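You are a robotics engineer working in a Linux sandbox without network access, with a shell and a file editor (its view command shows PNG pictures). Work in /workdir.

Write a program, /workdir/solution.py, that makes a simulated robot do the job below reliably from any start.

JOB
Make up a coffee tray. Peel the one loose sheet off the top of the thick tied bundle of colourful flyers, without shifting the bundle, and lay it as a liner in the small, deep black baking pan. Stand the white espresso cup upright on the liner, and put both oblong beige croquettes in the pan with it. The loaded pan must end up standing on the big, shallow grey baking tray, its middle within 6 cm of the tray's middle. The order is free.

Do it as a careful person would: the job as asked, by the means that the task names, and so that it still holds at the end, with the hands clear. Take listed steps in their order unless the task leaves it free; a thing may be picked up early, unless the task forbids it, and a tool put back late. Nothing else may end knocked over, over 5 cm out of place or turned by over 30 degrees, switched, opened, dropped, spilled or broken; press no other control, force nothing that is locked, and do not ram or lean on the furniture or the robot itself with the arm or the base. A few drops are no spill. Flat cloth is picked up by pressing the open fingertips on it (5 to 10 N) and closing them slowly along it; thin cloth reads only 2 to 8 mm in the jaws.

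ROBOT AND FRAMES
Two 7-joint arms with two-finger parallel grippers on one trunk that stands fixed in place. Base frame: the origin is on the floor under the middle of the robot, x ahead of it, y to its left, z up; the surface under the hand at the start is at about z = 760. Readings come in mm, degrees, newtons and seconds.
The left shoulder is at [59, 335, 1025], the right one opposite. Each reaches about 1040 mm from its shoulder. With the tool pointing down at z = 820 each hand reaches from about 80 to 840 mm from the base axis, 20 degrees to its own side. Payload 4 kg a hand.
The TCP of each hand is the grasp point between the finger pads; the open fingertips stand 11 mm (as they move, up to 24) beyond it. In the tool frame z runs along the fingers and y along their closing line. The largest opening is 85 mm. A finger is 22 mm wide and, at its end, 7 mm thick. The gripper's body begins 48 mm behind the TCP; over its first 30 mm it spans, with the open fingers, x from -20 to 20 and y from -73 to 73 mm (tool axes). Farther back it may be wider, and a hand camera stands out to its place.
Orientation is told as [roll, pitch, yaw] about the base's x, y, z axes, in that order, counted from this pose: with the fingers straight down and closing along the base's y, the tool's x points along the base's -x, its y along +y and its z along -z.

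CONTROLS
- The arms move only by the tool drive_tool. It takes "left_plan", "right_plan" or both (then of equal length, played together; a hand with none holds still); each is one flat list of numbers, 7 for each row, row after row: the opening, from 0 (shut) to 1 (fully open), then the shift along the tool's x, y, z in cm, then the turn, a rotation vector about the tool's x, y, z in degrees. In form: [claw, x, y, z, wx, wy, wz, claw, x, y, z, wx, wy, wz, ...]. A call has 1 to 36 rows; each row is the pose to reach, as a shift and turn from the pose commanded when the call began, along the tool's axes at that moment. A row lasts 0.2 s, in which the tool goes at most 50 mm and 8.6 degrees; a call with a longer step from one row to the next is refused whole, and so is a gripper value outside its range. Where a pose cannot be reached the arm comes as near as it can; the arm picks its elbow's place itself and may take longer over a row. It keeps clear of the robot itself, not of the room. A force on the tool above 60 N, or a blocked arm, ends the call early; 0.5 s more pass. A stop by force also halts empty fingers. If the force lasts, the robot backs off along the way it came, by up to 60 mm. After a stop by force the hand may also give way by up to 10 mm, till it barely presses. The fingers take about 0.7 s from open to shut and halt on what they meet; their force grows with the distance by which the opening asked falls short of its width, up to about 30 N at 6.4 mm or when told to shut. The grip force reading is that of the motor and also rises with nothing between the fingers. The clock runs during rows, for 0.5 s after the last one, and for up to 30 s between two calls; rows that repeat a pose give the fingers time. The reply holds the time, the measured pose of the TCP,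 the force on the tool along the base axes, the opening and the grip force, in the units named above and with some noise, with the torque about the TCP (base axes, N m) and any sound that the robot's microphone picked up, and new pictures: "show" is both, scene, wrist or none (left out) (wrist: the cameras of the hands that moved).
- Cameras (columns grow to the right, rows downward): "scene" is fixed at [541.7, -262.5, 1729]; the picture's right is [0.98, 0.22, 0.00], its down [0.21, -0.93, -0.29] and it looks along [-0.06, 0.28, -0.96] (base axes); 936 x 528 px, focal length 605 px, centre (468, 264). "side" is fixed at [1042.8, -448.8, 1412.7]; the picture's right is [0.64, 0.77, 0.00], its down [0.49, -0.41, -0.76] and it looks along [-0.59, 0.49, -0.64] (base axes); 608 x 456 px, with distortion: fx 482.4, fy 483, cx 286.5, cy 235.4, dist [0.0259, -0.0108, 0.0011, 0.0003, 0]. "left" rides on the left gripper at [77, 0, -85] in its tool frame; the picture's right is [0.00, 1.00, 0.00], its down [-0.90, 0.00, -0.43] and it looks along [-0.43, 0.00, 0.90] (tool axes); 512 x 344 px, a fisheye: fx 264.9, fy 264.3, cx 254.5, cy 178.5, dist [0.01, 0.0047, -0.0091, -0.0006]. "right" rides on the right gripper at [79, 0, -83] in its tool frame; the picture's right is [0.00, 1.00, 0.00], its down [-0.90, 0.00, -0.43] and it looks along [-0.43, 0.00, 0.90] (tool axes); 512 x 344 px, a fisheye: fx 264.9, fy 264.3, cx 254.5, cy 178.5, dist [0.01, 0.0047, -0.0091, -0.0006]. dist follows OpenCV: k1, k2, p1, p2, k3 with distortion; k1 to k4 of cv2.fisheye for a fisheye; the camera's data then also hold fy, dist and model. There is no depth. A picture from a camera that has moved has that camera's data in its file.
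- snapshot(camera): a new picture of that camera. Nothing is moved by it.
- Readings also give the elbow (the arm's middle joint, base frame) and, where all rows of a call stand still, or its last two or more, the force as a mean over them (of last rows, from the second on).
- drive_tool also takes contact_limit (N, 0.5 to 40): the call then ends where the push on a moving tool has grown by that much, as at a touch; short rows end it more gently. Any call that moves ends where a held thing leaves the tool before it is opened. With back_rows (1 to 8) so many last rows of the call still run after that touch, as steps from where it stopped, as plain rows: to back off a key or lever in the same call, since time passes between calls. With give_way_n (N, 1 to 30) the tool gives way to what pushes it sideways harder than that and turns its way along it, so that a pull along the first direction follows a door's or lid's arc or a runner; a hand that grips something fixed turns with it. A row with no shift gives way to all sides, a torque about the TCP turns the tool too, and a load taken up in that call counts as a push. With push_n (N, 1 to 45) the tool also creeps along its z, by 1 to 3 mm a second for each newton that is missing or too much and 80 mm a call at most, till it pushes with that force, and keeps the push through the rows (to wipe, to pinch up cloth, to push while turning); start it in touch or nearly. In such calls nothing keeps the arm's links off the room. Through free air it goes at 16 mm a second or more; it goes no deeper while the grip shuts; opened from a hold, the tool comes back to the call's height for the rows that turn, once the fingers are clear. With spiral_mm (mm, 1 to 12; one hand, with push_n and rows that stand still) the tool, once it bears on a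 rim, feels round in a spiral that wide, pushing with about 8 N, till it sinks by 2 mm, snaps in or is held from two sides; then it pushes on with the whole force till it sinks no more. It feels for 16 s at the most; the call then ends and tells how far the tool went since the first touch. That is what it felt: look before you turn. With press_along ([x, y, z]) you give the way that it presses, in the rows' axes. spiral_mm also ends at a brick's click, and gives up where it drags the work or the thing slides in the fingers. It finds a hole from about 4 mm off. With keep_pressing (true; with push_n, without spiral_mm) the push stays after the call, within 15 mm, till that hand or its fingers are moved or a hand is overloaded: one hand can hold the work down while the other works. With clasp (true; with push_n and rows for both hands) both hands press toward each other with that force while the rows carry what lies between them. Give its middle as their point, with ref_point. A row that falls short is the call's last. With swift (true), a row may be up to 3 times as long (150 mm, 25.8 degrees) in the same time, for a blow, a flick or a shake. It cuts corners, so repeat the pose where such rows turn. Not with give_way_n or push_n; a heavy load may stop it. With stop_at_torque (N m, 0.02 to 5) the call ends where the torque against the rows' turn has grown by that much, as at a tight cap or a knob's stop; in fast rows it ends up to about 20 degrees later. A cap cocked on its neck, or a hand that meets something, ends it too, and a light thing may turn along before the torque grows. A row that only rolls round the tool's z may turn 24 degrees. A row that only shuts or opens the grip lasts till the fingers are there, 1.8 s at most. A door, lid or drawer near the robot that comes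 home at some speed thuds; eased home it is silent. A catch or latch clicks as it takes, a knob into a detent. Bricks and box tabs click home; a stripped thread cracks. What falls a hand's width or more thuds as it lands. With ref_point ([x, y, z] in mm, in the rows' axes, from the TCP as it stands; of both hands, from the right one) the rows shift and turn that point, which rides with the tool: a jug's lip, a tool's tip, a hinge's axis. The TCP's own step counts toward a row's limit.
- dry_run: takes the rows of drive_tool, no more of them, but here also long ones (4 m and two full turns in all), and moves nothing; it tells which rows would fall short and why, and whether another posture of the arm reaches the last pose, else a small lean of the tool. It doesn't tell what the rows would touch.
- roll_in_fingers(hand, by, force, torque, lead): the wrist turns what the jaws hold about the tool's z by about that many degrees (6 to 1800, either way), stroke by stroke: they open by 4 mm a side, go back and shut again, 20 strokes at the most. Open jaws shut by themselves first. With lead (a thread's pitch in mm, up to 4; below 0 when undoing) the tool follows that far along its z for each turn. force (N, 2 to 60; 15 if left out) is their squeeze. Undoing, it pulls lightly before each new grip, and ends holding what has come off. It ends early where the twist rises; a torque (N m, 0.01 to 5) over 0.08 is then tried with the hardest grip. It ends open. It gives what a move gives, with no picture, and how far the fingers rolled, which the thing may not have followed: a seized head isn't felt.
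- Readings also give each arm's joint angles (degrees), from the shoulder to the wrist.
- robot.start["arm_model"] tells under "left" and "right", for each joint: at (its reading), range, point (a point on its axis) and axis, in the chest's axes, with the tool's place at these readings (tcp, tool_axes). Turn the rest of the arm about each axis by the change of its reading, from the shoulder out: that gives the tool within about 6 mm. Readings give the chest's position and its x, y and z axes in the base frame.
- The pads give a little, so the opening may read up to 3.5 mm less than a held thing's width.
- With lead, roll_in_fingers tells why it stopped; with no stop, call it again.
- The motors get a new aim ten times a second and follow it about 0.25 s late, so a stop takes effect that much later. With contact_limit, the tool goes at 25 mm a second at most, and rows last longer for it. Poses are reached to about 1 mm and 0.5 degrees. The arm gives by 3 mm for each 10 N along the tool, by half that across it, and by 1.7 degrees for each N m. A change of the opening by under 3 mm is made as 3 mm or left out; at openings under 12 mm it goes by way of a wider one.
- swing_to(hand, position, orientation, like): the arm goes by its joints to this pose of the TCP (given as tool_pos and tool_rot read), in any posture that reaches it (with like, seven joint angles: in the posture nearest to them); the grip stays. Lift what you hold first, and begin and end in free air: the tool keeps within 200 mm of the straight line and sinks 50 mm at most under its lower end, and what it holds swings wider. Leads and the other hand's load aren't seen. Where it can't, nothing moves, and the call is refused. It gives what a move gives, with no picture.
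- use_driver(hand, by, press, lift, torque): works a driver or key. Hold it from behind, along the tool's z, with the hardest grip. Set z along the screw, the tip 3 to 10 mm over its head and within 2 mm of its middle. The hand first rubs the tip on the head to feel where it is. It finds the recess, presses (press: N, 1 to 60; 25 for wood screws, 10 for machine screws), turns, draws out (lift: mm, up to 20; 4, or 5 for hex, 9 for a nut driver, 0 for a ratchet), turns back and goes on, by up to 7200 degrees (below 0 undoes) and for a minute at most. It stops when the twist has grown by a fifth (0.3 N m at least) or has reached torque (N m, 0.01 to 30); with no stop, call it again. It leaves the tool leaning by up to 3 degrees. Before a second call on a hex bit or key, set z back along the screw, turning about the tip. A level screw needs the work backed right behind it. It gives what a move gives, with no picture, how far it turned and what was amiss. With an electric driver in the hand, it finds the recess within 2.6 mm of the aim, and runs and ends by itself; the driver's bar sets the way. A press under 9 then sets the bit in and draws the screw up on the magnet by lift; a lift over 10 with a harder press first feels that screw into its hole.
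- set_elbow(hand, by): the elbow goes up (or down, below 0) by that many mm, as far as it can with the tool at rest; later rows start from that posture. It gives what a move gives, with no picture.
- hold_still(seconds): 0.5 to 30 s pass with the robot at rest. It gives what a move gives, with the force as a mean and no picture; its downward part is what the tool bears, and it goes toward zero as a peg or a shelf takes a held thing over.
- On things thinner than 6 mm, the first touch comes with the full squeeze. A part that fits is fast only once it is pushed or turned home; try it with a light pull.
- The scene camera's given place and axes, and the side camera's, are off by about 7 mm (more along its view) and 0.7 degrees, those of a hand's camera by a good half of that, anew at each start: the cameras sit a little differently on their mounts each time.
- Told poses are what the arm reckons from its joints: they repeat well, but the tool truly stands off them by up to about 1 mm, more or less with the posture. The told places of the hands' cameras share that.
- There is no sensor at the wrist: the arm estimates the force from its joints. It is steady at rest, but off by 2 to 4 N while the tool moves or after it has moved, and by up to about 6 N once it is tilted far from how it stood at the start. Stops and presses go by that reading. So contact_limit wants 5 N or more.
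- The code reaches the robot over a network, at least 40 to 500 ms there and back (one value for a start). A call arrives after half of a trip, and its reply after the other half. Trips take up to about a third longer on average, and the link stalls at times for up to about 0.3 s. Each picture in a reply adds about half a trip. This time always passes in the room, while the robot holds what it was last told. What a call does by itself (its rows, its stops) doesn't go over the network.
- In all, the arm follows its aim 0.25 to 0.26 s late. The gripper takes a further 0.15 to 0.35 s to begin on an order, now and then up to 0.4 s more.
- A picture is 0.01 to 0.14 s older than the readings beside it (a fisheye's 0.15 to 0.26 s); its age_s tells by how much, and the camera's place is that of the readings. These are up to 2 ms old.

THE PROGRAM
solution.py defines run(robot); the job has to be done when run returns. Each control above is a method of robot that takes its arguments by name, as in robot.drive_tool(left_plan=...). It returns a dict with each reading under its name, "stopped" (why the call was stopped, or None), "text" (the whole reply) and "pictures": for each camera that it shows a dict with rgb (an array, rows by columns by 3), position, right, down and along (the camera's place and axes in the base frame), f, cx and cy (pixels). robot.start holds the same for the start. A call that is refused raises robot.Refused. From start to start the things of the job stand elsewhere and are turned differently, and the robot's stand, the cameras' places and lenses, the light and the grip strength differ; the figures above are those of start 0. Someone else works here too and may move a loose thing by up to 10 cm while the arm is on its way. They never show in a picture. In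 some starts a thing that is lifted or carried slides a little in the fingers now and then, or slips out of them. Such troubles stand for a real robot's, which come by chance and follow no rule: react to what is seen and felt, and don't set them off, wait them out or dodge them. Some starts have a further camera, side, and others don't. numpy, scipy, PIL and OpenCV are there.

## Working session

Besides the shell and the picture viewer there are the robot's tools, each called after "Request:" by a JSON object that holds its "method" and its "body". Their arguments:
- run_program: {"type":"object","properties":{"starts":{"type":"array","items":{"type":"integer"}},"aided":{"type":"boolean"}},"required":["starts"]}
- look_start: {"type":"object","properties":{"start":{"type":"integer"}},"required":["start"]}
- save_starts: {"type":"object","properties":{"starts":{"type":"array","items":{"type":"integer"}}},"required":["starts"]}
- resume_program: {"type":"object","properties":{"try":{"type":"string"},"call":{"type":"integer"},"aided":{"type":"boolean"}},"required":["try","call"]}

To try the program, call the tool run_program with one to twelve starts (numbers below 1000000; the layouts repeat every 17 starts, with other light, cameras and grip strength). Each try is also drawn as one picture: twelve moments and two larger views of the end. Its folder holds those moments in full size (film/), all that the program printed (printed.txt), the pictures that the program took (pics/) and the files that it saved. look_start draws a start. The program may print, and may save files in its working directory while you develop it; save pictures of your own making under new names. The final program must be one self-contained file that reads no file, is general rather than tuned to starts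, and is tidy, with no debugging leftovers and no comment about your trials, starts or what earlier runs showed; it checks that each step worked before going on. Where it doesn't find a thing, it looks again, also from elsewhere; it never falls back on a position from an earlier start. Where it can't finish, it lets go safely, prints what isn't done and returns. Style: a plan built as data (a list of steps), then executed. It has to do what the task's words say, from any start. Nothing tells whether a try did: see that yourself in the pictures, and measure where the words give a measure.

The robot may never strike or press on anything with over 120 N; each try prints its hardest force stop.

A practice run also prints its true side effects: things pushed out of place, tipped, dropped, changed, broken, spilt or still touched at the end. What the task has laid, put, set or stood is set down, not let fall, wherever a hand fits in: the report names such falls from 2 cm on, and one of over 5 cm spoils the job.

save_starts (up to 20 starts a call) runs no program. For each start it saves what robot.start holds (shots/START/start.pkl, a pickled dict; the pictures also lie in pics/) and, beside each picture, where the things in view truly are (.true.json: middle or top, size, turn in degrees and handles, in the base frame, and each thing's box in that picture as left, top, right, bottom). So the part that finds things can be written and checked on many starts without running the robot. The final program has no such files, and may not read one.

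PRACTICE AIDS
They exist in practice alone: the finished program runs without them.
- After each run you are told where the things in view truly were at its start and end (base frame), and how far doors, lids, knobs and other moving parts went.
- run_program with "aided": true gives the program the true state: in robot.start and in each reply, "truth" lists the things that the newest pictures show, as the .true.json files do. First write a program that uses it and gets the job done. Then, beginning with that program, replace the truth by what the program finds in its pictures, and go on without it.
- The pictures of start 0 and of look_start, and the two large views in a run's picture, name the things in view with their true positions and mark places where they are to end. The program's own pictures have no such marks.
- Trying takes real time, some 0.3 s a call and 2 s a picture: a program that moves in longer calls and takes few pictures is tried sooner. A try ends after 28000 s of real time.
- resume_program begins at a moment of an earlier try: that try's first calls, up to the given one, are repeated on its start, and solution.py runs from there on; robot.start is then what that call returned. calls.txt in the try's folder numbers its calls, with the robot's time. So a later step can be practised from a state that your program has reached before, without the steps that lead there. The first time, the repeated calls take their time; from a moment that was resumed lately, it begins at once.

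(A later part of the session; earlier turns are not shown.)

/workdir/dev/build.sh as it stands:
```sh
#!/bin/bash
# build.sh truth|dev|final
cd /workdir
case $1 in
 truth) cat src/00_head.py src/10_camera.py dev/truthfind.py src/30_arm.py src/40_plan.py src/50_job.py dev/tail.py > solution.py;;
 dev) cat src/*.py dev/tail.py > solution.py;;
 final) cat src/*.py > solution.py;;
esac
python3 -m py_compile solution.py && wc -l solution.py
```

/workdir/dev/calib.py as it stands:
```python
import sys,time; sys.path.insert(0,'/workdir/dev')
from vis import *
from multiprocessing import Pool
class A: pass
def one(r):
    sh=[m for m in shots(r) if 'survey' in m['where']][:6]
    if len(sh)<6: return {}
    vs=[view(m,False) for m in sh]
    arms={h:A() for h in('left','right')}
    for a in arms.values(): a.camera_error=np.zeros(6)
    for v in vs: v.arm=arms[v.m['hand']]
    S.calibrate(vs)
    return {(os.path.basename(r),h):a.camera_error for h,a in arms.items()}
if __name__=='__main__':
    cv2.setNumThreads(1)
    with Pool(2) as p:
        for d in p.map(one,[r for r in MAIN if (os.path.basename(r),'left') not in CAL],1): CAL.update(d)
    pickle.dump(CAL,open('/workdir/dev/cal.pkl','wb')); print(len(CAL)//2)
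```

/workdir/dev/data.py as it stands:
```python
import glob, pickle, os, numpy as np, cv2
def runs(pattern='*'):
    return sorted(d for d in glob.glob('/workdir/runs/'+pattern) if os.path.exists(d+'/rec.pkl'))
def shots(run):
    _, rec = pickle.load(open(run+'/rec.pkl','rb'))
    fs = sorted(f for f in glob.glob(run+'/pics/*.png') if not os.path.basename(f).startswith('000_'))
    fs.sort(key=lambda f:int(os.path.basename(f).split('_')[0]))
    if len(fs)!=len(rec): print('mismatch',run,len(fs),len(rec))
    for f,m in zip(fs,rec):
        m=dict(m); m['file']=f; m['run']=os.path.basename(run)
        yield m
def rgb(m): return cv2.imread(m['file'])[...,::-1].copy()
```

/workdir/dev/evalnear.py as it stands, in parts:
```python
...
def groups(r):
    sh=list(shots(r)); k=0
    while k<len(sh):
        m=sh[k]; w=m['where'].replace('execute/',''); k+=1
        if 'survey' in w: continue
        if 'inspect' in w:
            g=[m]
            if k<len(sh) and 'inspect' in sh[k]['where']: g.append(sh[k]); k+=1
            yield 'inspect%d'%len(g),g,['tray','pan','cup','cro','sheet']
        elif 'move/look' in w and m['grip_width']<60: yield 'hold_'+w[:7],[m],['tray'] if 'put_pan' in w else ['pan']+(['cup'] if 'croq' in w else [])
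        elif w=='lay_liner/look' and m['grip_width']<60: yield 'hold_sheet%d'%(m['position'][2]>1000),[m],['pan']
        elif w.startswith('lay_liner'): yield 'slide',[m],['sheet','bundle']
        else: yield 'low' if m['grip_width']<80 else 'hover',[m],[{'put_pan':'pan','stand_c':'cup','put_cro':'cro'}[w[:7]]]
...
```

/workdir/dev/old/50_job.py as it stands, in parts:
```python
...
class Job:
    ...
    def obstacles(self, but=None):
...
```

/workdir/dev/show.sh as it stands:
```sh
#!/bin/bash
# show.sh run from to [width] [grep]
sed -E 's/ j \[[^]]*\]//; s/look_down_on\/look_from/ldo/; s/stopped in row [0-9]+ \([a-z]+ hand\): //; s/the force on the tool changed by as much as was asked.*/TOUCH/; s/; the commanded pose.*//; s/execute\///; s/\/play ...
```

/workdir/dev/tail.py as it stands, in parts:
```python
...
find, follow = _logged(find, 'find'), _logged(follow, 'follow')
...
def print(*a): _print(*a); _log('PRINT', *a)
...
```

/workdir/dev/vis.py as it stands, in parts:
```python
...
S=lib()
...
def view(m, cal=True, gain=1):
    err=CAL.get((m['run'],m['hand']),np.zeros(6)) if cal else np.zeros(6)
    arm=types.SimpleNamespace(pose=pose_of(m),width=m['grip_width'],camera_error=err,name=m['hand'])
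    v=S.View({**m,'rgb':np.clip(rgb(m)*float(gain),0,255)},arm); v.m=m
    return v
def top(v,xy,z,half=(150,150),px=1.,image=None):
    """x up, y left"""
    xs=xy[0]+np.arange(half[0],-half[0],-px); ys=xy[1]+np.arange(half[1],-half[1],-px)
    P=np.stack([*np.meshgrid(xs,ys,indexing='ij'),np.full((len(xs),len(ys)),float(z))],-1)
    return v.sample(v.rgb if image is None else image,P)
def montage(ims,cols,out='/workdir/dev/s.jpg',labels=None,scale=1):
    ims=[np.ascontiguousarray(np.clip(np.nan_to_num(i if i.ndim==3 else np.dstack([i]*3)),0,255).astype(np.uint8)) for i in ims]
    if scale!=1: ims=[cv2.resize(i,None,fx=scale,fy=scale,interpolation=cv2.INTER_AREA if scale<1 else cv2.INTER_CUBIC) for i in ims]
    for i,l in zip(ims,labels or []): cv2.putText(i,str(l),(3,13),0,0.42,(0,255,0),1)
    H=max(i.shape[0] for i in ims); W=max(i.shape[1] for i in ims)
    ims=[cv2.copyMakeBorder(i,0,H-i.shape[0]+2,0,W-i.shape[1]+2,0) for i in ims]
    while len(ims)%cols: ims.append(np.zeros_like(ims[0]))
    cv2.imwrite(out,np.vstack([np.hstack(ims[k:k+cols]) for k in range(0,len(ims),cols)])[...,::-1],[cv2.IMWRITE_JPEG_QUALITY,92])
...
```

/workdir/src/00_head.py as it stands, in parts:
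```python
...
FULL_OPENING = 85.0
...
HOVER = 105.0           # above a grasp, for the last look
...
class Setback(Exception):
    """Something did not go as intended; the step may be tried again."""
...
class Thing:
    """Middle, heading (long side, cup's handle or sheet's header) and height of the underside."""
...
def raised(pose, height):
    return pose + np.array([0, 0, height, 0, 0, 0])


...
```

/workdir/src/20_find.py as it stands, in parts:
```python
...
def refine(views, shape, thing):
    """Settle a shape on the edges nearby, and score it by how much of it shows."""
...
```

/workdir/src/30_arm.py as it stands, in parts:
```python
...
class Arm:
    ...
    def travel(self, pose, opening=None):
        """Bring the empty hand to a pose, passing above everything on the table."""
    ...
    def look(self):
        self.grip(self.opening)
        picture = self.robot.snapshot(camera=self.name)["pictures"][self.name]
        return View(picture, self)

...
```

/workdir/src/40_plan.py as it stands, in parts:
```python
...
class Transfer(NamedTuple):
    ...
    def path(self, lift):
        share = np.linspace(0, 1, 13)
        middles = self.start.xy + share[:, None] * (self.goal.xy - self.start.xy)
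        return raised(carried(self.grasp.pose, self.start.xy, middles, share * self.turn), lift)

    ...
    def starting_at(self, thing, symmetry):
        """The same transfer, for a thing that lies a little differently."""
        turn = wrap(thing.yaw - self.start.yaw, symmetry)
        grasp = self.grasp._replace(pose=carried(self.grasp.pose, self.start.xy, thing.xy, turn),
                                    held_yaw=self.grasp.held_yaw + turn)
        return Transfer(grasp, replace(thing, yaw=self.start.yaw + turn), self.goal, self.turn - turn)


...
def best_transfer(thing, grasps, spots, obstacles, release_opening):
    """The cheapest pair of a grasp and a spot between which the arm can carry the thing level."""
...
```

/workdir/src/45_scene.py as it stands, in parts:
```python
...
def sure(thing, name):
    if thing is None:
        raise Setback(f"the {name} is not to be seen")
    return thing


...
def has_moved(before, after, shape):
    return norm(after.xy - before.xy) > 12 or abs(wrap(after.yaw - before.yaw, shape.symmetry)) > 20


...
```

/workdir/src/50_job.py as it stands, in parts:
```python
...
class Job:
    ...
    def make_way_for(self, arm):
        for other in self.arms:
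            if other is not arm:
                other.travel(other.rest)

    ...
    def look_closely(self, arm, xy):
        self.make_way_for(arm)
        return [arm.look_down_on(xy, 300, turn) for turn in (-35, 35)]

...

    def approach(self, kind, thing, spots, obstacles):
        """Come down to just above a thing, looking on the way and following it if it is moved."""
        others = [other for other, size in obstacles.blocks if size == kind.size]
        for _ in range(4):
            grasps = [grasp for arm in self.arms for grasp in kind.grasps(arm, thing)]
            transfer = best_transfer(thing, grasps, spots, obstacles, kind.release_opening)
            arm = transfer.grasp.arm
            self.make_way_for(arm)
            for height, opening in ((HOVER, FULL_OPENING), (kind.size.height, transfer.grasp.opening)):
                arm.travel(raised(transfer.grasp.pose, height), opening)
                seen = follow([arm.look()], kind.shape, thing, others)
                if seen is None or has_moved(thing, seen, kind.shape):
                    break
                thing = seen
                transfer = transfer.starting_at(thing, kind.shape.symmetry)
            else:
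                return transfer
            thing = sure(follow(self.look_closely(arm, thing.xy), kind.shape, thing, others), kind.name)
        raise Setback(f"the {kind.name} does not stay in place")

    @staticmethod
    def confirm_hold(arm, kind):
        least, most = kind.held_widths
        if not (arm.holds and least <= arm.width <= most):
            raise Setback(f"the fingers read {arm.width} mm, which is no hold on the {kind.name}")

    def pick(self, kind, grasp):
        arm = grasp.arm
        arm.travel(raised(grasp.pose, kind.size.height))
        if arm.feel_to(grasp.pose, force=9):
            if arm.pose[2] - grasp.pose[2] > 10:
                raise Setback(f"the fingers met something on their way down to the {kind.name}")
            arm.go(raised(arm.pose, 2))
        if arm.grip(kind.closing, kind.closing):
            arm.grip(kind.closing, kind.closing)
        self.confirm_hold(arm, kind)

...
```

View /workdir/dev/s.jpg

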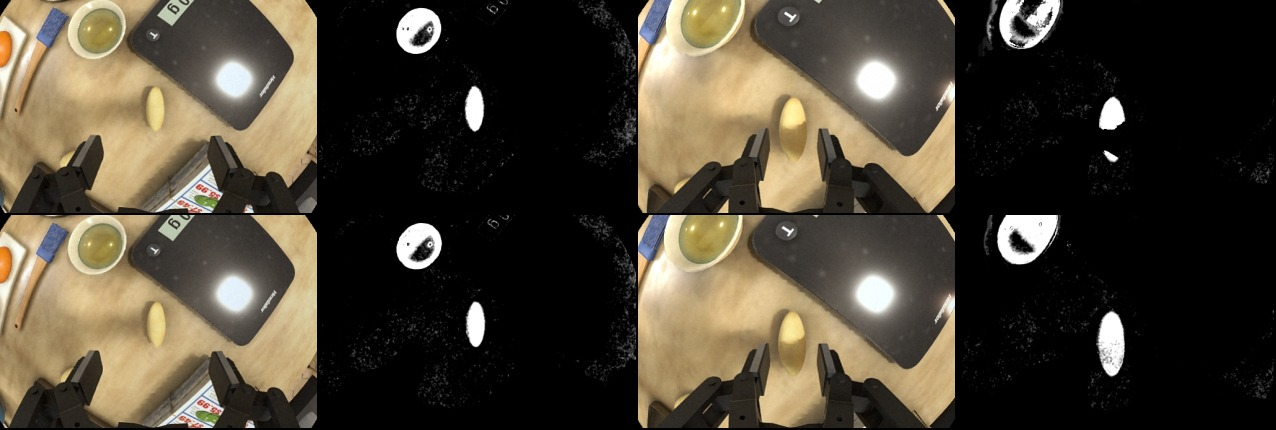

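```bash
cd /workdir; python3 - <<'E'
p='src/50_job.py'; s=open(p).read()
a=s.index('    def approach('); b=s.index('    @staticmethod\n    def confirm_hold')
s=s[:a]+'''    def approach(self, kind, thing, spots, obstacles):
        """Come down to just above a thing, looking on the way and following it if it is moved."""
        others = [other for other, size in obstacles.blocks if size == kind.size]
        heights = [HOVER, kind.size.height]
        for _ in range(5):
            grasps = [grasp for arm in self.arms for grasp in kind.grasps(arm, thing)]
            transfer = best_transfer(thing, grasps, spots, obstacles, kind.release_opening)
            arm, opening = transfer.grasp.arm, transfer.grasp.opening
            self.make_way_for(arm)
            for height in heights:
                arm.travel(raised(transfer.grasp.pose, height), FULL_OPENING if height == HOVER else opening)
                seen = follow([arm.look()], kind.shape, thing, others)
                if seen is None or seen.score < 0.55 or has_moved(thing, seen, kind.shape):
                    break
                thing = seen
                transfer = transfer.starting_at(thing, kind.shape.symmetry)
            else:
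                return transfer
            # Glare or the hand's shadow can spoil a look from so near; looks from higher up decide.
            seen = sure(follow(self.look_closely(arm, thing.xy), kind.shape, thing, others), kind.name)
            if not has_moved(thing, seen, kind.shape):
                heights.remove(height)
            thing = seen
        raise Setback(f"the {kind.name} does not stay in place")

'''+s[b:]
s=s.replace("arm.travel(raised(grasp.pose, kind.size.height))\n","arm.travel(raised(grasp.pose, kind.size.height), grasp.opening)\n")
open(p,'w').write(s)
E
dev/build.sh dev; cat > dev/brief.sh <<'E'
#!/bin/bash
# brief.sh prefix: prints and oddities of runs
for d in /workdir/runs/$1*; do r=$(basename $d); echo "== $r $(grep -c 'approach/look_closely.*PIC\|PIC.*approach/look_closely' $d/log.txt) relooks, $(grep -c 'PIC.*survey' $d/log.txt) survey pics"; grep -E "^PRINT|REFUSED|Traceback" $d/log.txt | cut -c1-200 | head -8; done
E
chmod +x dev/brief.sh
```

```text
1412 solution.py
```

Request:
{"method": "run_program", "body": {"starts": [47,50,51,52,53,54,55,56,57,58], "aided": true}}

```text
start 47: the program ran to its end; ended at 393 s after 182 calls; force stops 0; side effects: espresso cup was dropped, not set down; espresso cup was let fall 5 cm into its place; picture: runs/026_start47/film.png
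truly, at the start (base frame, mm): coupon flyer middle [400.0, -220.0, 816.0], its own corners [[356.0, -325.0, 816.0], [465.0, -314.0, 816.0], [444.0, -115.0, 816.0], [335.0, -126.0, 816.0]], 100% lying open; baking pan middle [410.0, 240.0, 780.0], turned 0.0 degrees; espresso cup middle [426.0, 4.0, 785.0], turned 103.0 degrees; croquette middle [627.0, -140.0, 771.0], turned -101.0 degrees; croquette middle [721.0, -241.0, 773.0], turned -94.0 degrees; baking tray middle [687.0, 49.0, 770.0], turned 0.0 degrees; tied bundle of flyers middle [420.0, -220.0, 788.0], turned 0.0 degrees; flour canister middle [750.0, 400.0, 815.0], turned 90.0 degrees; tortilla press lever middle [646.0, 540.0, 806.0], turned to -0.0 degrees (shut 0.0, open 105.0); tortilla press middle [628.0, 540.0, 795.0], turned 90.0 degrees; table rag middle [383.0, 523.0, 764.0], its own corners [[320.0, 586.0, 761.0], [319.0, 579.0, 762.0], [323.0, 580.0, 764.0], [331.0, 584.0, 765.0]], 29% lying open; kitchen scale tare button middle [716.0, -385.0, 779.0], slid to -0.0 (shut 0.0, open 2.0); kitchen scale middle [630.0, -440.0, 769.0], turned 90.0 degrees; oil dish middle [780.0, -350.0, 778.0], turned -90.0 degrees; pastry brush middle [865.0, -240.0, 766.0], turned -90.0 degrees
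truly, at the end (base frame, mm): coupon flyer middle [662.0, 46.0, 771.0], its own corners [[570.0, 100.0, 794.0], [569.0, -10.0, 792.0], [762.0, -8.0, 768.0], [761.0, 102.0, 768.0]], 100% lying open; baking pan middle [666.0, 49.0, 784.0], turned 90.0 degrees; espresso cup middle [639.0, 46.0, 793.0], turned 97.0 degrees; croquette middle [695.0, 78.0, 779.0], turned 29.0 degrees; croquette middle [716.0, 33.0, 780.0], turned -164.0 degrees; baking tray middle [687.0, 49.0, 770.0], turned 0.0 degrees; table rag middle [383.0, 523.0, 764.0], its own corners [[320.0, 586.0, 761.0], [319.0, 579.0, 762.0], [323.0, 580.0, 764.0], [331.0, 584.0, 765.0]], 29% lying open; tortilla press lever middle [646.0, 540.0, 806.0], turned to -0.0 degrees (shut 0.0, open 105.0); tortilla press middle [628.0, 540.0, 795.0], turned 90.0 degrees; tied bundle of flyers middle [420.0, -220.0, 788.0], turned 0.0 degrees; kitchen scale middle [630.0, -440.0, 769.0], turned 90.0 degrees; kitchen scale tare button middle [716.0, -385.0, 779.0], slid to -0.0 (shut 0.0, open 2.0); flour canister middle [750.0, 400.0, 815.0], turned 90.0 degrees
truly, parts that move: tortilla press lever turns from 0 (shut) to 105 (open) degrees: -0 at the start, -0 to -0 on the way, -0 at the end; kitchen scale tare button slides from 0 (shut) to 2 (open) mm: -0 at the start, -0 to -0 on the way, -0 at the end; citrus press lever turns from 0 (shut) to 105 (open) degrees: -0 at the start, -0 to -0 on the way, -0 at the end
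stand the cup on the liner: left arm: stopped in row 12 (left hand): the held thing left the tool; the commanded pose is now the measured one

start 50: the program ran to its end; ended at 313 s after 138 calls; force stops 0; side effects: none; picture: runs/026_start50/film.png
truly, at the start (base frame, mm): coupon flyer middle [450.0, -270.0, 816.0], its own corners [[406.0, -375.0, 816.0], [515.0, -364.0, 816.0], [494.0, -165.0, 816.0], [385.0, -176.0, 816.0]], 100% lying open; baking pan middle [460.0, 190.0, 780.0], turned 0.0 degrees; espresso cup middle [457.0, 7.0, 785.0], turned -173.0 degrees; croquette middle [507.0, -436.0, 771.0], turned -19.0 degrees; croquette middle [756.0, -235.0, 773.0], turned -71.0 degrees; baking tray middle [707.0, 40.0, 770.0], turned -94.0 degrees; tied bundle of flyers middle [470.0, -270.0, 788.0], turned 0.0 degrees; table rag middle [433.0, 473.0, 764.0], its own corners [[370.0, 536.0, 761.0], [369.0, 529.0, 762.0], [373.0, 529.0, 764.0], [381.0, 534.0, 765.0]], 29% lying open; tortilla press lever middle [696.0, 490.0, 806.0], turned to -0.0 degrees (shut 0.0, open 105.0); flour canister middle [800.0, 350.0, 815.0], turned 90.0 degrees; tortilla press middle [678.0, 490.0, 795.0], turned 90.0 degrees; kitchen scale middle [680.0, -490.0, 769.0], turned 90.0 degrees; kitchen scale tare button middle [766.0, -435.0, 779.0], slid to -0.0 (shut 0.0, open 2.0)
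truly, at the end (base frame, mm): coupon flyer middle [696.0, 42.0, 771.0], its own corners [[605.0, 102.0, 791.0], [598.0, -7.0, 790.0], [792.0, -19.0, 768.0], [798.0, 91.0, 768.0]], 100% lying open; baking pan middle [698.0, 40.0, 784.0], turned 87.0 degrees; espresso cup middle [720.0, 33.0, 793.0], turned -168.0 degrees; croquette middle [659.0, 73.0, 779.0], turned -35.0 degrees; croquette middle [648.0, 3.0, 781.0], turned -17.0 degrees; baking tray middle [707.0, 40.0, 770.0], turned -94.0 degrees; table rag middle [433.0, 473.0, 764.0], its own corners [[370.0, 536.0, 761.0], [369.0, 529.0, 762.0], [373.0, 529.0, 764.0], [381.0, 534.0, 765.0]], 29% lying open; tied bundle of flyers middle [470.0, -270.0, 788.0], turned 0.0 degrees; tortilla press lever middle [696.0, 490.0, 806.0], turned to -0.0 degrees (shut 0.0, open 105.0); tortilla press middle [678.0, 490.0, 795.0], turned 90.0 degrees; kitchen scale middle [680.0, -490.0, 769.0], turned 90.0 degrees
truly, parts that move: tortilla press lever turns from 0 (shut) to 105 (open) degrees: -0 at the start, -0 to -0 on the way, -0 at the end; kitchen scale tare button slides from 0 (shut) to 2 (open) mm: -0 at the start, -0 to -0 on the way, -0 at the end; citrus press lever turns from 0 (shut) to 105 (open) degrees: -0 at the start, -0 to -0 on the way, -0 at the end

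start 51: the program ran to its end; ended at 360 s after 152 calls; force stops 0; side effects: none; picture: runs/026_start51/film.png
truly, at the start (base frame, mm): coupon flyer middle [450.0, -270.0, 816.0], its own corners [[406.0, -375.0, 816.0], [515.0, -364.0, 816.0], [494.0, -165.0, 816.0], [385.0, -176.0, 816.0]], 100% lying open; baking pan middle [428.0, 153.0, 780.0], turned -92.0 degrees; espresso cup middle [484.0, -81.0, 785.0], turned -168.0 degrees; croquette middle [722.0, -239.0, 771.0], turned 177.0 degrees; croquette middle [752.0, -171.0, 773.0], turned -9.0 degrees; baking tray middle [719.0, 87.0, 770.0], turned -97.0 degrees; tied bundle of flyers middle [470.0, -270.0, 788.0], turned 0.0 degrees; table rag middle [433.0, 473.0, 764.0], its own corners [[370.0, 536.0, 761.0], [369.0, 529.0, 762.0], [373.0, 529.0, 764.0], [381.0, 534.0, 765.0]], 29% lying open; flour canister middle [800.0, 350.0, 815.0], turned 90.0 degrees; tortilla press lever middle [696.0, 490.0, 806.0], turned to -0.0 degrees (shut 0.0, open 105.0); tortilla press middle [678.0, 490.0, 795.0], turned 90.0 degrees; kitchen scale middle [680.0, -490.0, 769.0], turned 90.0 degrees; kitchen scale tare button middle [766.0, -435.0, 779.0], slid to -0.0 (shut 0.0, open 2.0)
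truly, at the end (base frame, mm): coupon flyer middle [709.0, 87.0, 771.0], its own corners [[622.0, 152.0, 791.0], [609.0, 43.0, 788.0], [801.0, 21.0, 768.0], [814.0, 130.0, 768.0]], 100% lying open; baking pan middle [712.0, 88.0, 784.0], turned -97.0 degrees; espresso cup middle [754.0, 66.0, 793.0], turned -82.0 degrees; croquette middle [675.0, 122.0, 779.0], turned -173.0 degrees; croquette middle [665.0, 58.0, 780.0], turned -23.0 degrees; baking tray middle [719.0, 87.0, 770.0], turned -97.0 degrees; table rag middle [433.0, 473.0, 764.0], its own corners [[370.0, 536.0, 761.0], [369.0, 529.0, 762.0], [373.0, 529.0, 764.0], [381.0, 534.0, 765.0]], 29% lying open; tied bundle of flyers middle [470.0, -270.0, 788.0], turned 0.0 degrees; tortilla press lever middle [696.0, 490.0, 806.0], turned to -0.0 degrees (shut 0.0, open 105.0); tortilla press middle [678.0, 490.0, 795.0], turned 90.0 degrees; kitchen scale middle [680.0, -490.0, 769.0], turned 90.0 degrees
truly, parts that move: tortilla press lever turns from 0 (shut) to 105 (open) degrees: -0 at the start, -0 to -0 on the way, -0 at the end; kitchen scale tare button slides from 0 (shut) to 2 (open) mm: -0 at the start, -0 to -0 on the way, -0 at the end; citrus press lever turns from 0 (shut) to 105 (open) degrees: -0 at the start, -0 to -0 on the way, -0 at the end

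start 52: the program ran to its end; ended at 318 s after 152 calls; force stops 0; side effects: none; picture: runs/026_start52/film.png
truly, at the start (base frame, mm): coupon flyer middle [450.0, -220.0, 816.0], its own corners [[406.0, -325.0, 816.0], [515.0, -314.0, 816.0], [494.0, -115.0, 816.0], [385.0, -126.0, 816.0]], 100% lying open; baking pan middle [444.0, 181.0, 780.0], turned -175.0 degrees; espresso cup middle [460.0, -29.0, 785.0], turned 171.0 degrees; croquette middle [662.0, -226.0, 771.0], turned 119.0 degrees; croquette middle [743.0, -150.0, 773.0], turned 5.0 degrees; baking tray middle [737.0, 49.0, 770.0], turned 0.0 degrees; tied bundle of flyers middle [470.0, -220.0, 788.0], turned 0.0 degrees; flour canister middle [800.0, 400.0, 815.0], turned 90.0 degrees; table rag middle [433.0, 523.0, 764.0], its own corners [[370.0, 586.0, 761.0], [369.0, 579.0, 762.0], [373.0, 579.0, 764.0], [381.0, 584.0, 765.0]], 29% lying open; tortilla press lever middle [696.0, 540.0, 806.0], turned to -0.0 degrees (shut 0.0, open 105.0)
truly, at the end (base frame, mm): coupon flyer middle [711.0, 49.0, 771.0], its own corners [[616.0, 104.0, 787.0], [616.0, -5.0, 790.0], [810.0, -5.0, 768.0], [810.0, 105.0, 768.0]], 100% lying open; baking pan middle [713.0, 49.0, 784.0], turned -90.0 degrees; espresso cup middle [735.0, 50.0, 793.0], turned 165.0 degrees; croquette middle [672.0, 22.0, 779.0], turned 103.0 degrees; croquette middle [666.0, 83.0, 780.0], turned 15.0 degrees; baking tray middle [737.0, 49.0, 770.0], turned 0.0 degrees; table rag middle [433.0, 523.0, 764.0], its own corners [[370.0, 586.0, 761.0], [369.0, 579.0, 762.0], [373.0, 579.0, 764.0], [381.0, 584.0, 765.0]], 29% lying open; tied bundle of flyers middle [470.0, -220.0, 788.0], turned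 0.0 degrees; tortilla press lever middle [696.0, 540.0, 806.0], turned to -0.0 degrees (shut 0.0, open 105.0); tortilla press middle [678.0, 540.0, 795.0], turned 90.0 degrees; kitchen scale middle [680.0, -440.0, 769.0], turned 90.0 degrees
truly, parts that move: tortilla press lever turns from 0 (shut) to 105 (open) degrees: -0 at the start, -0 to -0 on the way, -0 at the end; kitchen scale tare button slides from 0 (shut) to 2 (open) mm: -0 at the start, -0 to -0 on the way, -0 at the end; citrus press lever turns from 0 (shut) to 105 (open) degrees: -0 at the start, -0 to -0 on the way, -0 at the end

start 53: the program ran to its end; ended at 316 s after 138 calls; force stops 0; side effects: none; picture: runs/026_start53/film.png
truly, at the start (base frame, mm): coupon flyer middle [500.0, -220.0, 816.0], its own corners [[456.0, -325.0, 816.0], [565.0, -314.0, 816.0], [544.0, -115.0, 816.0], [435.0, -126.0, 816.0]], 100% lying open; baking pan middle [486.0, 315.0, 780.0], turned -162.0 degrees; espresso cup middle [540.0, 96.0, 785.0], turned 68.0 degrees; croquette middle [716.0, -293.0, 771.0], turned -144.0 degrees; croquette middle [810.0, -117.0, 773.0], turned 18.0 degrees; baking tray middle [787.0, 50.0, 770.0], turned 0.0 degrees; tied bundle of flyers middle [520.0, -220.0, 788.0], turned 0.0 degrees; table rag middle [483.0, 523.0, 764.0], its own corners [[420.0, 586.0, 761.0], [419.0, 579.0, 762.0], [423.0, 580.0, 764.0], [431.0, 584.0, 765.0]], 29% lying open; kitchen scale middle [730.0, -440.0, 769.0], turned 90.0 degrees; kitchen scale tare button middle [816.0, -385.0, 779.0], slid to -0.0 (shut 0.0, open 2.0); tortilla press lever middle [746.0, 540.0, 806.0], turned to -0.0 degrees (shut 0.0, open 105.0); tortilla press middle [728.0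, 540.0, 795.0], turned 90.0 degrees; flour canister middle [850.0, 400.0, 815.0], turned 90.0 degrees
truly, at the end (base frame, mm): coupon flyer middle [763.0, 48.0, 771.0], its own corners [[670.0, 107.0, 787.0], [670.0, -3.0, 796.0], [860.0, -11.0, 768.0], [864.0, 99.0, 768.0]], 100% lying open; baking pan middle [767.0, 47.0, 784.0], turned 90.0 degrees; espresso cup middle [791.0, 57.0, 793.0], turned 147.0 degrees; croquette middle [715.0, 86.0, 779.0], turned -152.0 degrees; croquette middle [736.0, 18.0, 781.0], turned 60.0 degrees; baking tray middle [787.0, 50.0, 770.0], turned 0.0 degrees; table rag middle [483.0, 523.0, 764.0], its own corners [[420.0, 586.0, 761.0], [419.0, 579.0, 762.0], [423.0, 580.0, 764.0], [431.0, 584.0, 765.0]], 29% lying open; tied bundle of flyers middle [520.0, -220.0, 788.0], turned 0.0 degrees; tortilla press lever middle [746.0, 540.0, 806.0], turned to -0.0 degrees (shut 0.0, open 105.0); tortilla press middle [728.0, 540.0, 795.0], turned 90.0 degrees; kitchen scale middle [730.0, -440.0, 769.0], turned 90.0 degrees
truly, parts that move: kitchen scale tare button slides from 0 (shut) to 2 (open) mm: -0 at the start, -0 to -0 on the way, -0 at the end; tortilla press lever turns from 0 (shut) to 105 (open) degrees: -0 at the start, -0 to -0 on the way, -0 at the end; citrus press lever turns from 0 (shut) to 105 (open) degrees: -0 at the start, -0 to -0 on the way, -0 at the end

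start 54: the program ran to its end; ended at 306 s after 139 calls; force stops 0; side effects: none; picture: runs/026_start54/film.png
truly, at the start (base frame, mm): coupon flyer middle [450.0, -270.0, 816.0], its own corners [[406.0, -375.0, 816.0], [515.0, -364.0, 816.0], [494.0, -165.0, 816.0], [385.0, -176.0, 816.0]], 100% lying open; baking pan middle [474.0, 270.0, 780.0], turned 100.0 degrees; espresso cup middle [461.0, 77.0, 785.0], turned -112.0 degrees; croquette middle [660.0, -350.0, 771.0], turned -2.0 degrees; croquette middle [713.0, -213.0, 773.0], turned 134.0 degrees; baking tray middle [737.0, -1.0, 770.0], turned 0.0 degrees; tied bundle of flyers middle [470.0, -270.0, 788.0], turned 0.0 degrees; table rag middle [433.0, 473.0, 764.0], its own corners [[370.0, 536.0, 761.0], [369.0, 529.0, 762.0], [373.0, 529.0, 764.0], [381.0, 534.0, 765.0]], 29% lying open; kitchen scale middle [680.0, -490.0, 769.0], turned 90.0 degrees; tortilla press lever middle [696.0, 490.0, 806.0], turned to -0.0 degrees (shut 0.0, open 105.0); tortilla press middle [678.0, 490.0, 795.0], turned 90.0 degrees; kitchen scale tare button middle [766.0, -435.0, 779.0], slid to -0.0 (shut 0.0, open 2.0); flour canister middle [800.0, 350.0, 815.0], turned 90.0 degrees; oil dish middle [830.0, -400.0, 778.0], turned -90.0 degrees
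truly, at the end (base frame, mm): coupon flyer middle [717.0, -1.0, 771.0], its own corners [[817.0, -54.0, 768.0], [815.0, 56.0, 768.0], [622.0, 53.0, 790.0], [623.0, -57.0, 791.0]], 100% lying open; baking pan middle [719.0, -1.0, 784.0], turned -89.0 degrees; espresso cup middle [770.0, -18.0, 793.0], turned -64.0 degrees; croquette middle [679.0, -31.0, 779.0], turned -2.0 degrees; croquette middle [679.0, 33.0, 780.0], turned -165.0 degrees; baking tray middle [737.0, -1.0, 770.0], turned 0.0 degrees; table rag middle [433.0, 473.0, 764.0], its own corners [[370.0, 536.0, 761.0], [369.0, 529.0, 762.0], [373.0, 529.0, 764.0], [381.0, 534.0, 765.0]], 29% lying open; tied bundle of flyers middle [470.0, -270.0, 788.0], turned 0.0 degrees; tortilla press lever middle [696.0, 490.0, 806.0], turned to -0.0 degrees (shut 0.0, open 105.0); tortilla press middle [678.0, 490.0, 795.0], turned 90.0 degrees; kitchen scale middle [680.0, -490.0, 769.0], turned 90.0 degrees
truly, parts that move: tortilla press lever turns from 0 (shut) to 105 (open) degrees: -0 at the start, -0 to -0 on the way, -0 at the end; kitchen scale tare button slides from 0 (shut) to 2 (open) mm: -0 at the start, -0 to -0 on the way, -0 at the end; citrus press lever turns from 0 (shut) to 105 (open) degrees: -0 at the start, -0 to -0 on the way, -0 at the end

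start 55: the program ran to its end; ended at 364 s after 170 calls; force stops 0; side effects: none; picture: runs/026_start55/film.png
truly, at the start (base frame, mm): coupon flyer middle [500.0, -270.0, 816.0], its own corners [[456.0, -375.0, 816.0], [565.0, -364.0, 816.0], [544.0, -165.0, 816.0], [435.0, -176.0, 816.0]], 100% lying open; baking pan middle [494.0, 258.0, 780.0], turned 9.0 degrees; espresso cup middle [499.0, -45.0, 785.0], turned 63.0 degrees; croquette middle [571.0, -437.0, 771.0], turned -157.0 degrees; croquette middle [743.0, -188.0, 773.0], turned 152.0 degrees; baking tray middle [787.0, -1.0, 770.0], turned 0.0 degrees; tied bundle of flyers middle [520.0, -270.0, 788.0], turned 0.0 degrees; table rag middle [483.0, 473.0, 764.0], its own corners [[420.0, 536.0, 761.0], [419.0, 529.0, 762.0], [423.0, 529.0, 764.0], [431.0, 534.0, 765.0]], 29% lying open; flour canister middle [850.0, 350.0, 815.0], turned 90.0 degrees; tortilla press lever middle [746.0, 490.0, 806.0], turned to -0.0 degrees (shut 0.0, open 105.0); tortilla press middle [728.0, 490.0, 795.0], turned 90.0 degrees; kitchen scale middle [730.0, -490.0, 769.0], turned 90.0 degrees
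truly, at the end (base frame, mm): coupon flyer middle [759.0, -1.0, 771.0], its own corners [[664.0, 55.0, 787.0], [664.0, -55.0, 790.0], [857.0, -57.0, 768.0], [858.0, 53.0, 768.0]], 100% lying open; baking pan middle [761.0, -1.0, 784.0], turned -90.0 degrees; espresso cup middle [789.0, 10.0, 793.0], turned 134.0 degrees; croquette middle [729.0, -22.0, 779.0], turned -125.0 degrees; croquette middle [711.0, 37.0, 781.0], turned -150.0 degrees; baking tray middle [787.0, -1.0, 770.0], turned 0.0 degrees; table rag middle [483.0, 473.0, 764.0], its own corners [[420.0, 536.0, 761.0], [419.0, 529.0, 762.0], [423.0, 529.0, 764.0], [431.0, 534.0, 765.0]], 29% lying open; tied bundle of flyers middle [520.0, -270.0, 788.0], turned 0.0 degrees; tortilla press lever middle [746.0, 490.0, 806.0], turned to -0.0 degrees (shut 0.0, open 105.0); tortilla press middle [728.0, 490.0, 795.0], turned 90.0 degrees; kitchen scale middle [730.0, -490.0, 769.0], turned 90.0 degrees
truly, parts that move: tortilla press lever turns from 0 (shut) to 105 (open) degrees: -0 at the start, -0 to -0 on the way, -0 at the end; kitchen scale tare button slides from 0 (shut) to 2 (open) mm: -0 at the start, -0 to -0 on the way, -0 at the end; citrus press lever turns from 0 (shut) to 105 (open) degrees: -0 at the start, -0 to -0 on the way, -0 at the end
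stand the cup on the liner: right arm: stopped in row 7 (right hand): the held thing left the tool; the commanded pose is now the measured one

start 56: the program ran to its end; ended at 301 s after 137 calls; force stops 0; side effects: none; picture: runs/026_start56/film.png
truly, at the start (base frame, mm): coupon flyer middle [500.0, -220.0, 816.0], its own corners [[456.0, -325.0, 816.0], [565.0, -314.0, 816.0], [544.0, -115.0, 816.0], [435.0, -126.0, 816.0]], 100% lying open; baking pan middle [498.0, 321.0, 780.0], turned -11.0 degrees; espresso cup middle [481.0, -26.0, 785.0], turned 161.0 degrees; croquette middle [806.0, -134.0, 771.0], turned -46.0 degrees; croquette middle [893.0, -261.0, 773.0], turned -141.0 degrees; baking tray middle [787.0, 49.0, 770.0], turned 0.0 degrees; tied bundle of flyers middle [520.0, -220.0, 788.0], turned 0.0 degrees; table rag middle [483.0, 523.0, 764.0], its own corners [[420.0, 586.0, 761.0], [419.0, 579.0, 762.0], [423.0, 579.0, 764.0], [431.0, 584.0, 765.0]], 29% lying open; kitchen scale middle [730.0, -440.0, 769.0], turned 90.0 degrees; kitchen scale tare button middle [816.0, -385.0, 779.0], slid to -0.0 (shut 0.0, open 2.0)
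truly, at the end (base frame, mm): coupon flyer middle [761.0, 50.0, 771.0], its own corners [[668.0, 108.0, 790.0], [668.0, -2.0, 795.0], [858.0, -8.0, 768.0], [861.0, 102.0, 768.0]], 100% lying open; baking pan middle [765.0, 50.0, 784.0], turned -90.0 degrees; espresso cup middle [785.0, 54.0, 793.0], turned 163.0 degrees; croquette middle [723.0, 18.0, 779.0], turned -17.0 degrees; croquette middle [718.0, 86.0, 781.0], turned -134.0 degrees; baking tray middle [787.0, 49.0, 770.0], turned 0.0 degrees; table rag middle [483.0, 523.0, 764.0], its own corners [[420.0, 586.0, 761.0], [419.0, 579.0, 762.0], [423.0, 579.0, 764.0], [431.0, 584.0, 765.0]], 29% lying open; tied bundle of flyers middle [520.0, -220.0, 788.0], turned 0.0 degrees; tortilla press lever middle [746.0, 540.0, 806.0], turned to -0.0 degrees (shut 0.0, open 105.0); tortilla press middle [728.0, 540.0, 795.0], turned 90.0 degrees; kitchen scale middle [730.0, -440.0, 769.0], turned 90.0 degrees
truly, parts that move: kitchen scale tare button slides from 0 (shut) to 2 (open) mm: -0 at the start, -0 to -0 on the way, -0 at the end; tortilla press lever turns from 0 (shut) to 105 (open) degrees: -0 at the start, -0 to -0 on the way, -0 at the end; citrus press lever turns from 0 (shut) to 105 (open) degrees: -0 at the start, -0 to -0 on the way, -0 at the end

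start 57: the program ran to its end; ended at 298 s after 152 calls; force stops 0; side effects: none; picture: runs/026_start57/film.png
truly, at the start (base frame, mm): coupon flyer middle [500.0, -220.0, 816.0], its own corners [[456.0, -325.0, 816.0], [565.0, -314.0, 816.0], [544.0, -115.0, 816.0], [435.0, -126.0, 816.0]], 100% lying open; baking pan middle [533.0, 311.0, 780.0], turned 0.0 degrees; espresso cup middle [520.0, 120.0, 785.0], turned 138.0 degrees; croquette middle [699.0, -148.0, 771.0], turned 86.0 degrees; croquette middle [790.0, -135.0, 773.0], turned -174.0 degrees; baking tray middle [787.0, 49.0, 770.0], turned 0.0 degrees; tied bundle of flyers middle [520.0, -220.0, 788.0], turned 0.0 degrees; table rag middle [483.0, 523.0, 764.0], its own corners [[420.0, 586.0, 761.0], [419.0, 579.0, 762.0], [423.0, 579.0, 764.0], [431.0, 584.0, 765.0]], 29% lying open
truly, at the end (base frame, mm): coupon flyer middle [764.0, 49.0, 770.0], its own corners [[670.0, 104.0, 787.0], [670.0, -6.0, 788.0], [864.0, -6.0, 768.0], [864.0, 104.0, 768.0]], 100% lying open; baking pan middle [767.0, 47.0, 784.0], turned -90.0 degrees; espresso cup middle [794.0, 60.0, 793.0], turned 135.0 degrees; croquette middle [716.0, 6.0, 779.0], turned -14.0 degrees; croquette middle [716.0, 72.0, 780.0], turned -165.0 degrees; baking tray middle [787.0, 49.0, 770.0], turned 0.0 degrees; table rag middle [483.0, 523.0, 764.0], its own corners [[420.0, 586.0, 761.0], [419.0, 579.0, 762.0], [423.0, 579.0, 764.0], [431.0, 584.0, 765.0]], 29% lying open; tied bundle of flyers middle [520.0, -220.0, 788.0], turned 0.0 degrees; tortilla press middle [728.0, 540.0, 795.0], turned 90.0 degrees; tortilla press lever middle [746.0, 540.0, 806.0], turned to -0.0 degrees (shut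 0.0, open 105.0); kitchen scale middle [730.0, -440.0, 769.0], turned 90.0 degrees
truly, parts that move: tortilla press lever turns from 0 (shut) to 105 (open) degrees: -0 at the start, -0 to -0 on the way, -0 at the end; kitchen scale tare button slides from 0 (shut) to 2 (open) mm: -0 at the start, -0 to -0 on the way, -0 at the end; citrus press lever turns from 0 (shut) to 105 (open) degrees: -0 at the start, -0 to -0 on the way, -0 at the end

start 58: the program ran to its end; ended at 315 s after 152 calls; force stops 0; side effects: none; picture: runs/026_start58/film.png
truly, at the start (base frame, mm): coupon flyer middle [450.0, -220.0, 816.0], its own corners [[406.0, -325.0, 816.0], [515.0, -314.0, 816.0], [494.0, -115.0, 816.0], [385.0, -126.0, 816.0]], 100% lying open; baking pan middle [563.0, 282.0, 780.0], turned -91.0 degrees; espresso cup middle [446.0, 12.0, 785.0], turned -29.0 degrees; croquette middle [680.0, -177.0, 771.0], turned 139.0 degrees; croquette middle [746.0, -151.0, 773.0], turned 83.0 degrees; baking tray middle [737.0, 49.0, 770.0], turned 0.0 degrees; tied bundle of flyers middle [470.0, -220.0, 788.0], turned 0.0 degrees; table rag middle [433.0, 523.0, 764.0], its own corners [[370.0, 586.0, 761.0], [369.0, 579.0, 762.0], [373.0, 579.0, 764.0], [381.0, 584.0, 765.0]], 29% lying open; kitchen scale middle [680.0, -440.0, 769.0], turned 90.0 degrees; kitchen scale tare button middle [766.0, -385.0, 779.0], slid to -0.0 (shut 0.0, open 2.0); flour canister middle [800.0, 400.0, 815.0], turned 90.0 degrees; tortilla press lever middle [696.0, 540.0, 806.0], turned to -0.0 degrees (shut 0.0, open 105.0); oil dish middle [830.0, -350.0, 778.0], turned -90.0 degrees; tortilla press middle [678.0, 540.0, 795.0], turned 90.0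 degrees
truly, at the end (base frame, mm): coupon flyer middle [714.0, 50.0, 771.0], its own corners [[619.0, 105.0, 790.0], [619.0, -5.0, 789.0], [813.0, -5.0, 768.0], [813.0, 105.0, 768.0]], 100% lying open; baking pan middle [716.0, 50.0, 784.0], turned -90.0 degrees; espresso cup middle [765.0, 34.0, 793.0], turned -60.0 degrees; croquette middle [676.0, 19.0, 779.0], turned 150.0 degrees; croquette middle [676.0, 76.0, 780.0], turned 31.0 degrees; baking tray middle [737.0, 49.0, 770.0], turned 0.0 degrees; table rag middle [433.0, 523.0, 764.0], its own corners [[370.0, 586.0, 761.0], [369.0, 579.0, 762.0], [373.0, 579.0, 764.0], [381.0, 584.0, 765.0]], 29% lying open; tied bundle of flyers middle [470.0, -220.0, 788.0], turned 0.0 degrees; tortilla press lever middle [696.0, 540.0, 806.0], turned to -0.0 degrees (shut 0.0, open 105.0); tortilla press middle [678.0, 540.0, 795.0], turned 90.0 degrees; kitchen scale middle [680.0, -440.0, 769.0], turned 90.0 degrees
truly, parts that move: kitchen scale tare button slides from 0 (shut) to 2 (open) mm: -0 at the start, -0 to -0 on the way, -0 at the end; tortilla press lever turns from 0 (shut) to 105 (open) degrees: -0 at the start, -0 to -0 on the way, -0 at the end; citrus press lever turns from 0 (shut) to 105 (open) degrees: -0 at the start, -0 to -0 on the way, -0 at the end
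```

```bash
cd /workdir; dev/brief.sh 026; dev/show.sh 026_start47 85 130 330 | grep -v "travel\|survey/look" | grep -A14 "CUP/move/pick/feel_to" | head -24;  dev/show.sh 026_start55 75 130 330 | grep -v "travel" | grep -A14 "CUP/move/pick/feel_to" | head -16; grep -l "left the tool" runs/*/log.txt | while read f; do echo $f; grep -B1 "^[0-9].*left the tool" $f | sed -E 's/ j \[[^]]*\]//; s/execute\///' | cut -c1-170; done | tail -40
```

```text
== 026_start47 2 relooks, 18 survey pics
PRINT stand the cup on the liner: left arm: stopped in row 12 (left hand): the held thing left the tool; the commanded pose is now the measured one
== 026_start50 0 relooks, 6 survey pics
== 026_start51 2 relooks, 6 survey pics
== 026_start52 2 relooks, 6 survey pics
== 026_start53 0 relooks, 6 survey pics
== 026_start54 0 relooks, 6 survey pics
== 026_start55 0 relooks, 12 survey pics
PRINT stand the cup on the liner: right arm: stopped in row 7 (right hand): the held thing left the tool; the commanded pose is now the measured one
== 026_start56 0 relooks, 6 survey pics
== 026_start57 2 relooks, 6 survey pics
== 026_start58 2 relooks, 6 survey pics
98 210.4 L CUP/move/pick/feel_to [467, 77, 796] [0, 4, 141] F [0.4, 0.0, 1.8] w 72.8 0.0  
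99 212.5 L CUP/move/pick/grip [467, 77, 797] [0, 4, 141] F [0.0, 0.3, 4.1] w 53.3 20.1  
100 216.1 L CUP/move/go [676, 52, 867] [0, 4, 149] F [-0.5, 0.6, 0.8] w 0.0 16.9 the held thing left the tool
PRINT stand the cup on the liner: left arm: the held thing left the tool
101 217.5 L let_go/grip [676, 53, 867] [0, 4, 149] F [-0.5, 0.6, 0.7] w 14.0 0.1  
102 219.0 L let_go/rise [675, 53, 935] [0, 4, 149] F [-0.3, 0.6, -1.7] w 14.0 0.0  
    find tray [686,49 y0 s0.88]
    find pan
83 181.7 R CUP/move/pick/feel_to [489, -65, 797] [0, 20, -149] F [-2.5, -3.4, -2.5] w 72.8 0.1  
84 183.8 R CUP/move/pick/grip [489, -65, 797] [0, 20, -149] F [-2.4, -3.6, -2.7] w 52.8 36.5  
85 185.8 R CUP/move/go [549, -53, 866] [0, 20, -149] F [-2.0, -0.8, -1.1] w 0.0 1.4 the held thing left the tool
PRINT stand the cup on the liner: right arm: the held thing left the tool
86 187.2 R let_go/grip [549, -53, 866] [0, 20, -149] F [-2.0, -1.0, -1.0] w 14.1 0.1  
87 188.7 R let_go/rise [549, -54, 936] [0, 20, -149] F [-1.3, -2.9, -2.0] w 14.1 0.0  
91 PIC left survey/look_from/look ('espresso cup', [474.0, -93.0, 785.0], 30.0, 0)
94 PIC left survey/look_from/look
97 PIC left survey/look_from/look
101 PIC right survey/look_from/look
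104 PIC right survey/look_from/look
107 PIC right survey/look_from/look
    find tray [785,-2 y-0 s0.88] [860,-2 y-0 s0.64] [808,-2 y-0 s0.59]
    find pan [760,-2 y-1 s0.76]
    find bundle [521,-270 y-1 s0.90] [426,-268 y-1 s0.67] [458,-268 y179 s0.51]
--
runs/004_start1/log.txt
runs/004_start8/log.txt
runs/005_start1/log.txt
runs/007_start13/log.txt
runs/009_start1/log.txt
   asked 22.5 w 23.7 F 2.8
13 217.5 R grip [662, -227, 789] [0, 10, -61] F [0.0, -0.7, -0.5] w 25.9 0.1 stopped in row 3 (right hand): the held thing left the tool; the commanded pose is now the me
--
   asked 24.0 w 25.2 F 2.9
30 251.1 R grip [742, -150, 789] [0, 15, -175] F [-1.6, -0.9, -0.4] w 24.4 3.3 stopped in row 3 (right hand): the held thing left the tool; the commanded pose is now the 
--
   asked 23.0 w 24.4 F 2.3
32 254.1 R grip [742, -150, 790] [0, 15, -175] F [-1.5, -0.8, -0.6] w 24.1 1.5 stopped in row 2 (right hand): the held thing left the tool; the commanded pose is now the 
   asked 22.5 w 24.1 F 1.5
33 256.7 R grip [742, -150, 790] [0, 15, -175] F [-1.5, -0.8, -0.7] w 23.3 2.9 stopped in row 3 (right hand): the held thing left the tool; the commanded pose is now the 
runs/011_start4/log.txt
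122 221.9 R put_croquette/move/feel_to [571, -438, 788] [0, 10, -157] F [0.8, 0.0, 0.5] w 39.6 0.0  
123 224.6 R put_croquette/move/grip [571, -438, 788] [0, 10, -157] F [0.9, 0.0, 0.5] w 22.0 0.0 stopped in row 3 (right hand): the held thing left the tool; the commanded
runs/012_start8/log.txt
90 369.0 R trial/grip [772, -229, 788] [0, 10, -114] F [1.8, 1.5, -0.3] w 39.3 0.0  
91 371.7 R trial/grip [772, -229, 788] [0, 10, -114] F [1.6, 1.4, 0.1] w 20.8 24.0 stopped in row 1 (right hand): the held thing left the tool; the commanded pose is now 
runs/016_start15/log.txt
31 63.8 L put_pan_on_tray/move/grip/play [452, 340, 799] [0, 0, 107] F [1.2, 1.1, 2.0] w 3.0 28.0  
32 65.6 L put_pan_on_tray/move/go/play [490, 263, 844] [0, 0, 122] F [-0.9, 2.0, 0.7] w 0.0 24.3 stopped in row 7 (left hand): the held thing left the tool; the commanded
runs/019_start39/log.txt
31 80.0 L put_pan_on_tray/move/pick/grip/play [483, 224, 799] [0, 0, 169] F [1.2, 1.1, 1.0] w 2.7 30.6  
32 82.2 L put_pan_on_tray/move/go/play [540, 143, 842] [0, 0, 138] F [0.6, 2.2, 0.0] w 0.0 27.5 stopped in row 9 (left hand): the held thing left the tool; the commanded 
runs/026_start47/log.txt
99 212.5 L stand_cup/move/pick/grip/play [467, 77, 797] [0, 4, 141] F [0.0, 0.3, 4.1] w 53.3 20.1  
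100 216.1 L stand_cup/move/go/play [676, 52, 867] [0, 4, 149] F [-0.5, 0.6, 0.8] w 0.0 16.9 stopped in row 12 (left hand): the held thing left the tool; the commanded pos
runs/026_start55/log.txt
84 183.8 R stand_cup/move/pick/grip/play [489, -65, 797] [0, 20, -149] F [-2.4, -3.6, -2.7] w 52.8 36.5  
85 185.8 R stand_cup/move/go/play [549, -53, 866] [0, 20, -149] F [-2.0, -0.8, -1.1] w 0.0 1.4 stopped in row 7 (right hand): the held thing left the tool; the commanded 
```

```bash
cd /workdir; export OMP_NUM_THREADS=1 OPENBLAS_NUM_THREADS=1; python3 dev/calib.py | tail -1; dev/show.sh 026_start47 103 190 200 "find|follow" | head -22; python3 - <<'E'
import sys; sys.path.insert(0,'dev')
from vis import *
sh=[m for m in shots('/workdir/runs/026_start47') if 'survey' in m['where']][6:12]
vs=[view(m) for m in sh]
t=S.Thing(np.array([666.,49]),0.,763.6)
print(S.refine(vs,S.PAN_SHAPE,t), S.find(vs,S.PAN_SHAPE)[:3])
for v in vs: print(round(S.refine([v],S.PAN_SHAPE,t).score,2),end=' ')
montage([top(v,t.xy,803,(170,150),1.2) for v in vs[:5]],5)
E
```

```text
48
    find tray [686,49 y0 s0.88]
    find pan
    find tray [686,49 y0 s0.86]
    find pan [665,48 y0 s0.59]
    find bundle [424,-220 y-1 s0.92]
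    find cup [643,27 y96 s0.94]
    find croquette [627,-141 y77 s0.89] [721,-240 y85 s0.82]
    follow croquette [627,-141 y77 s0.89] -> [627,-140 y77 s0.95]
    follow croquette [627,-140 y77 s0.95] -> [627,-139 y77 s0.96]
    follow tray [686,49 y0 s0.86] -> [687,49 y0 s0.97]
    follow pan [665,48 y0 s0.59] -> [666,48 y0 s0.79]
    follow cup [643,26 y96 s0.94] -> [643,25 y95 s0.94]
    find croquette [696,78 y28 s0.64]
    follow croquette [721,-240 y85 s0.82] -> [723,-241 y85 s0.94]
    follow croquette [723,-241 y85 s0.94] -> [723,-241 y84 s0.84]
    follow tray [687,49 y0 s0.97] -> [687,49 y0 s0.97]
    follow pan [666,48 y0 s0.79] -> [666,48 y0 s0.78]
    follow cup [643,26 y95 s0.94] -> [642,27 y96 s0.94]
    find croquette [696,78 y28 s0.69] [717,33 y13 s0.55]
Thing(xy=array([665.69055329,  48.01700225]), yaw=np.float64(0.04153143065495537), z=763.6, score=np.float64(0.4674154377116252)) [Thing(xy=array([666.00517745,  48.04333109]), yaw=np.float64(0.03359101571762502), z=760.0, score=np.float64(0.4656532938043493)), Thing(xy=array([609.13956516,  48.21343759]), yaw=np.float64(-0.27364499311676044), z=760.0, score=np.float64(0.44992072227910845)), Thing(xy=array([608.77910743,  94.55056382]), yaw=np.float64(-0.020171360528225237), z=760.0, score=np.float64(0.3965281903397199))]
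0.53 0.65 0.04 0.31 0.19 0.04 
```

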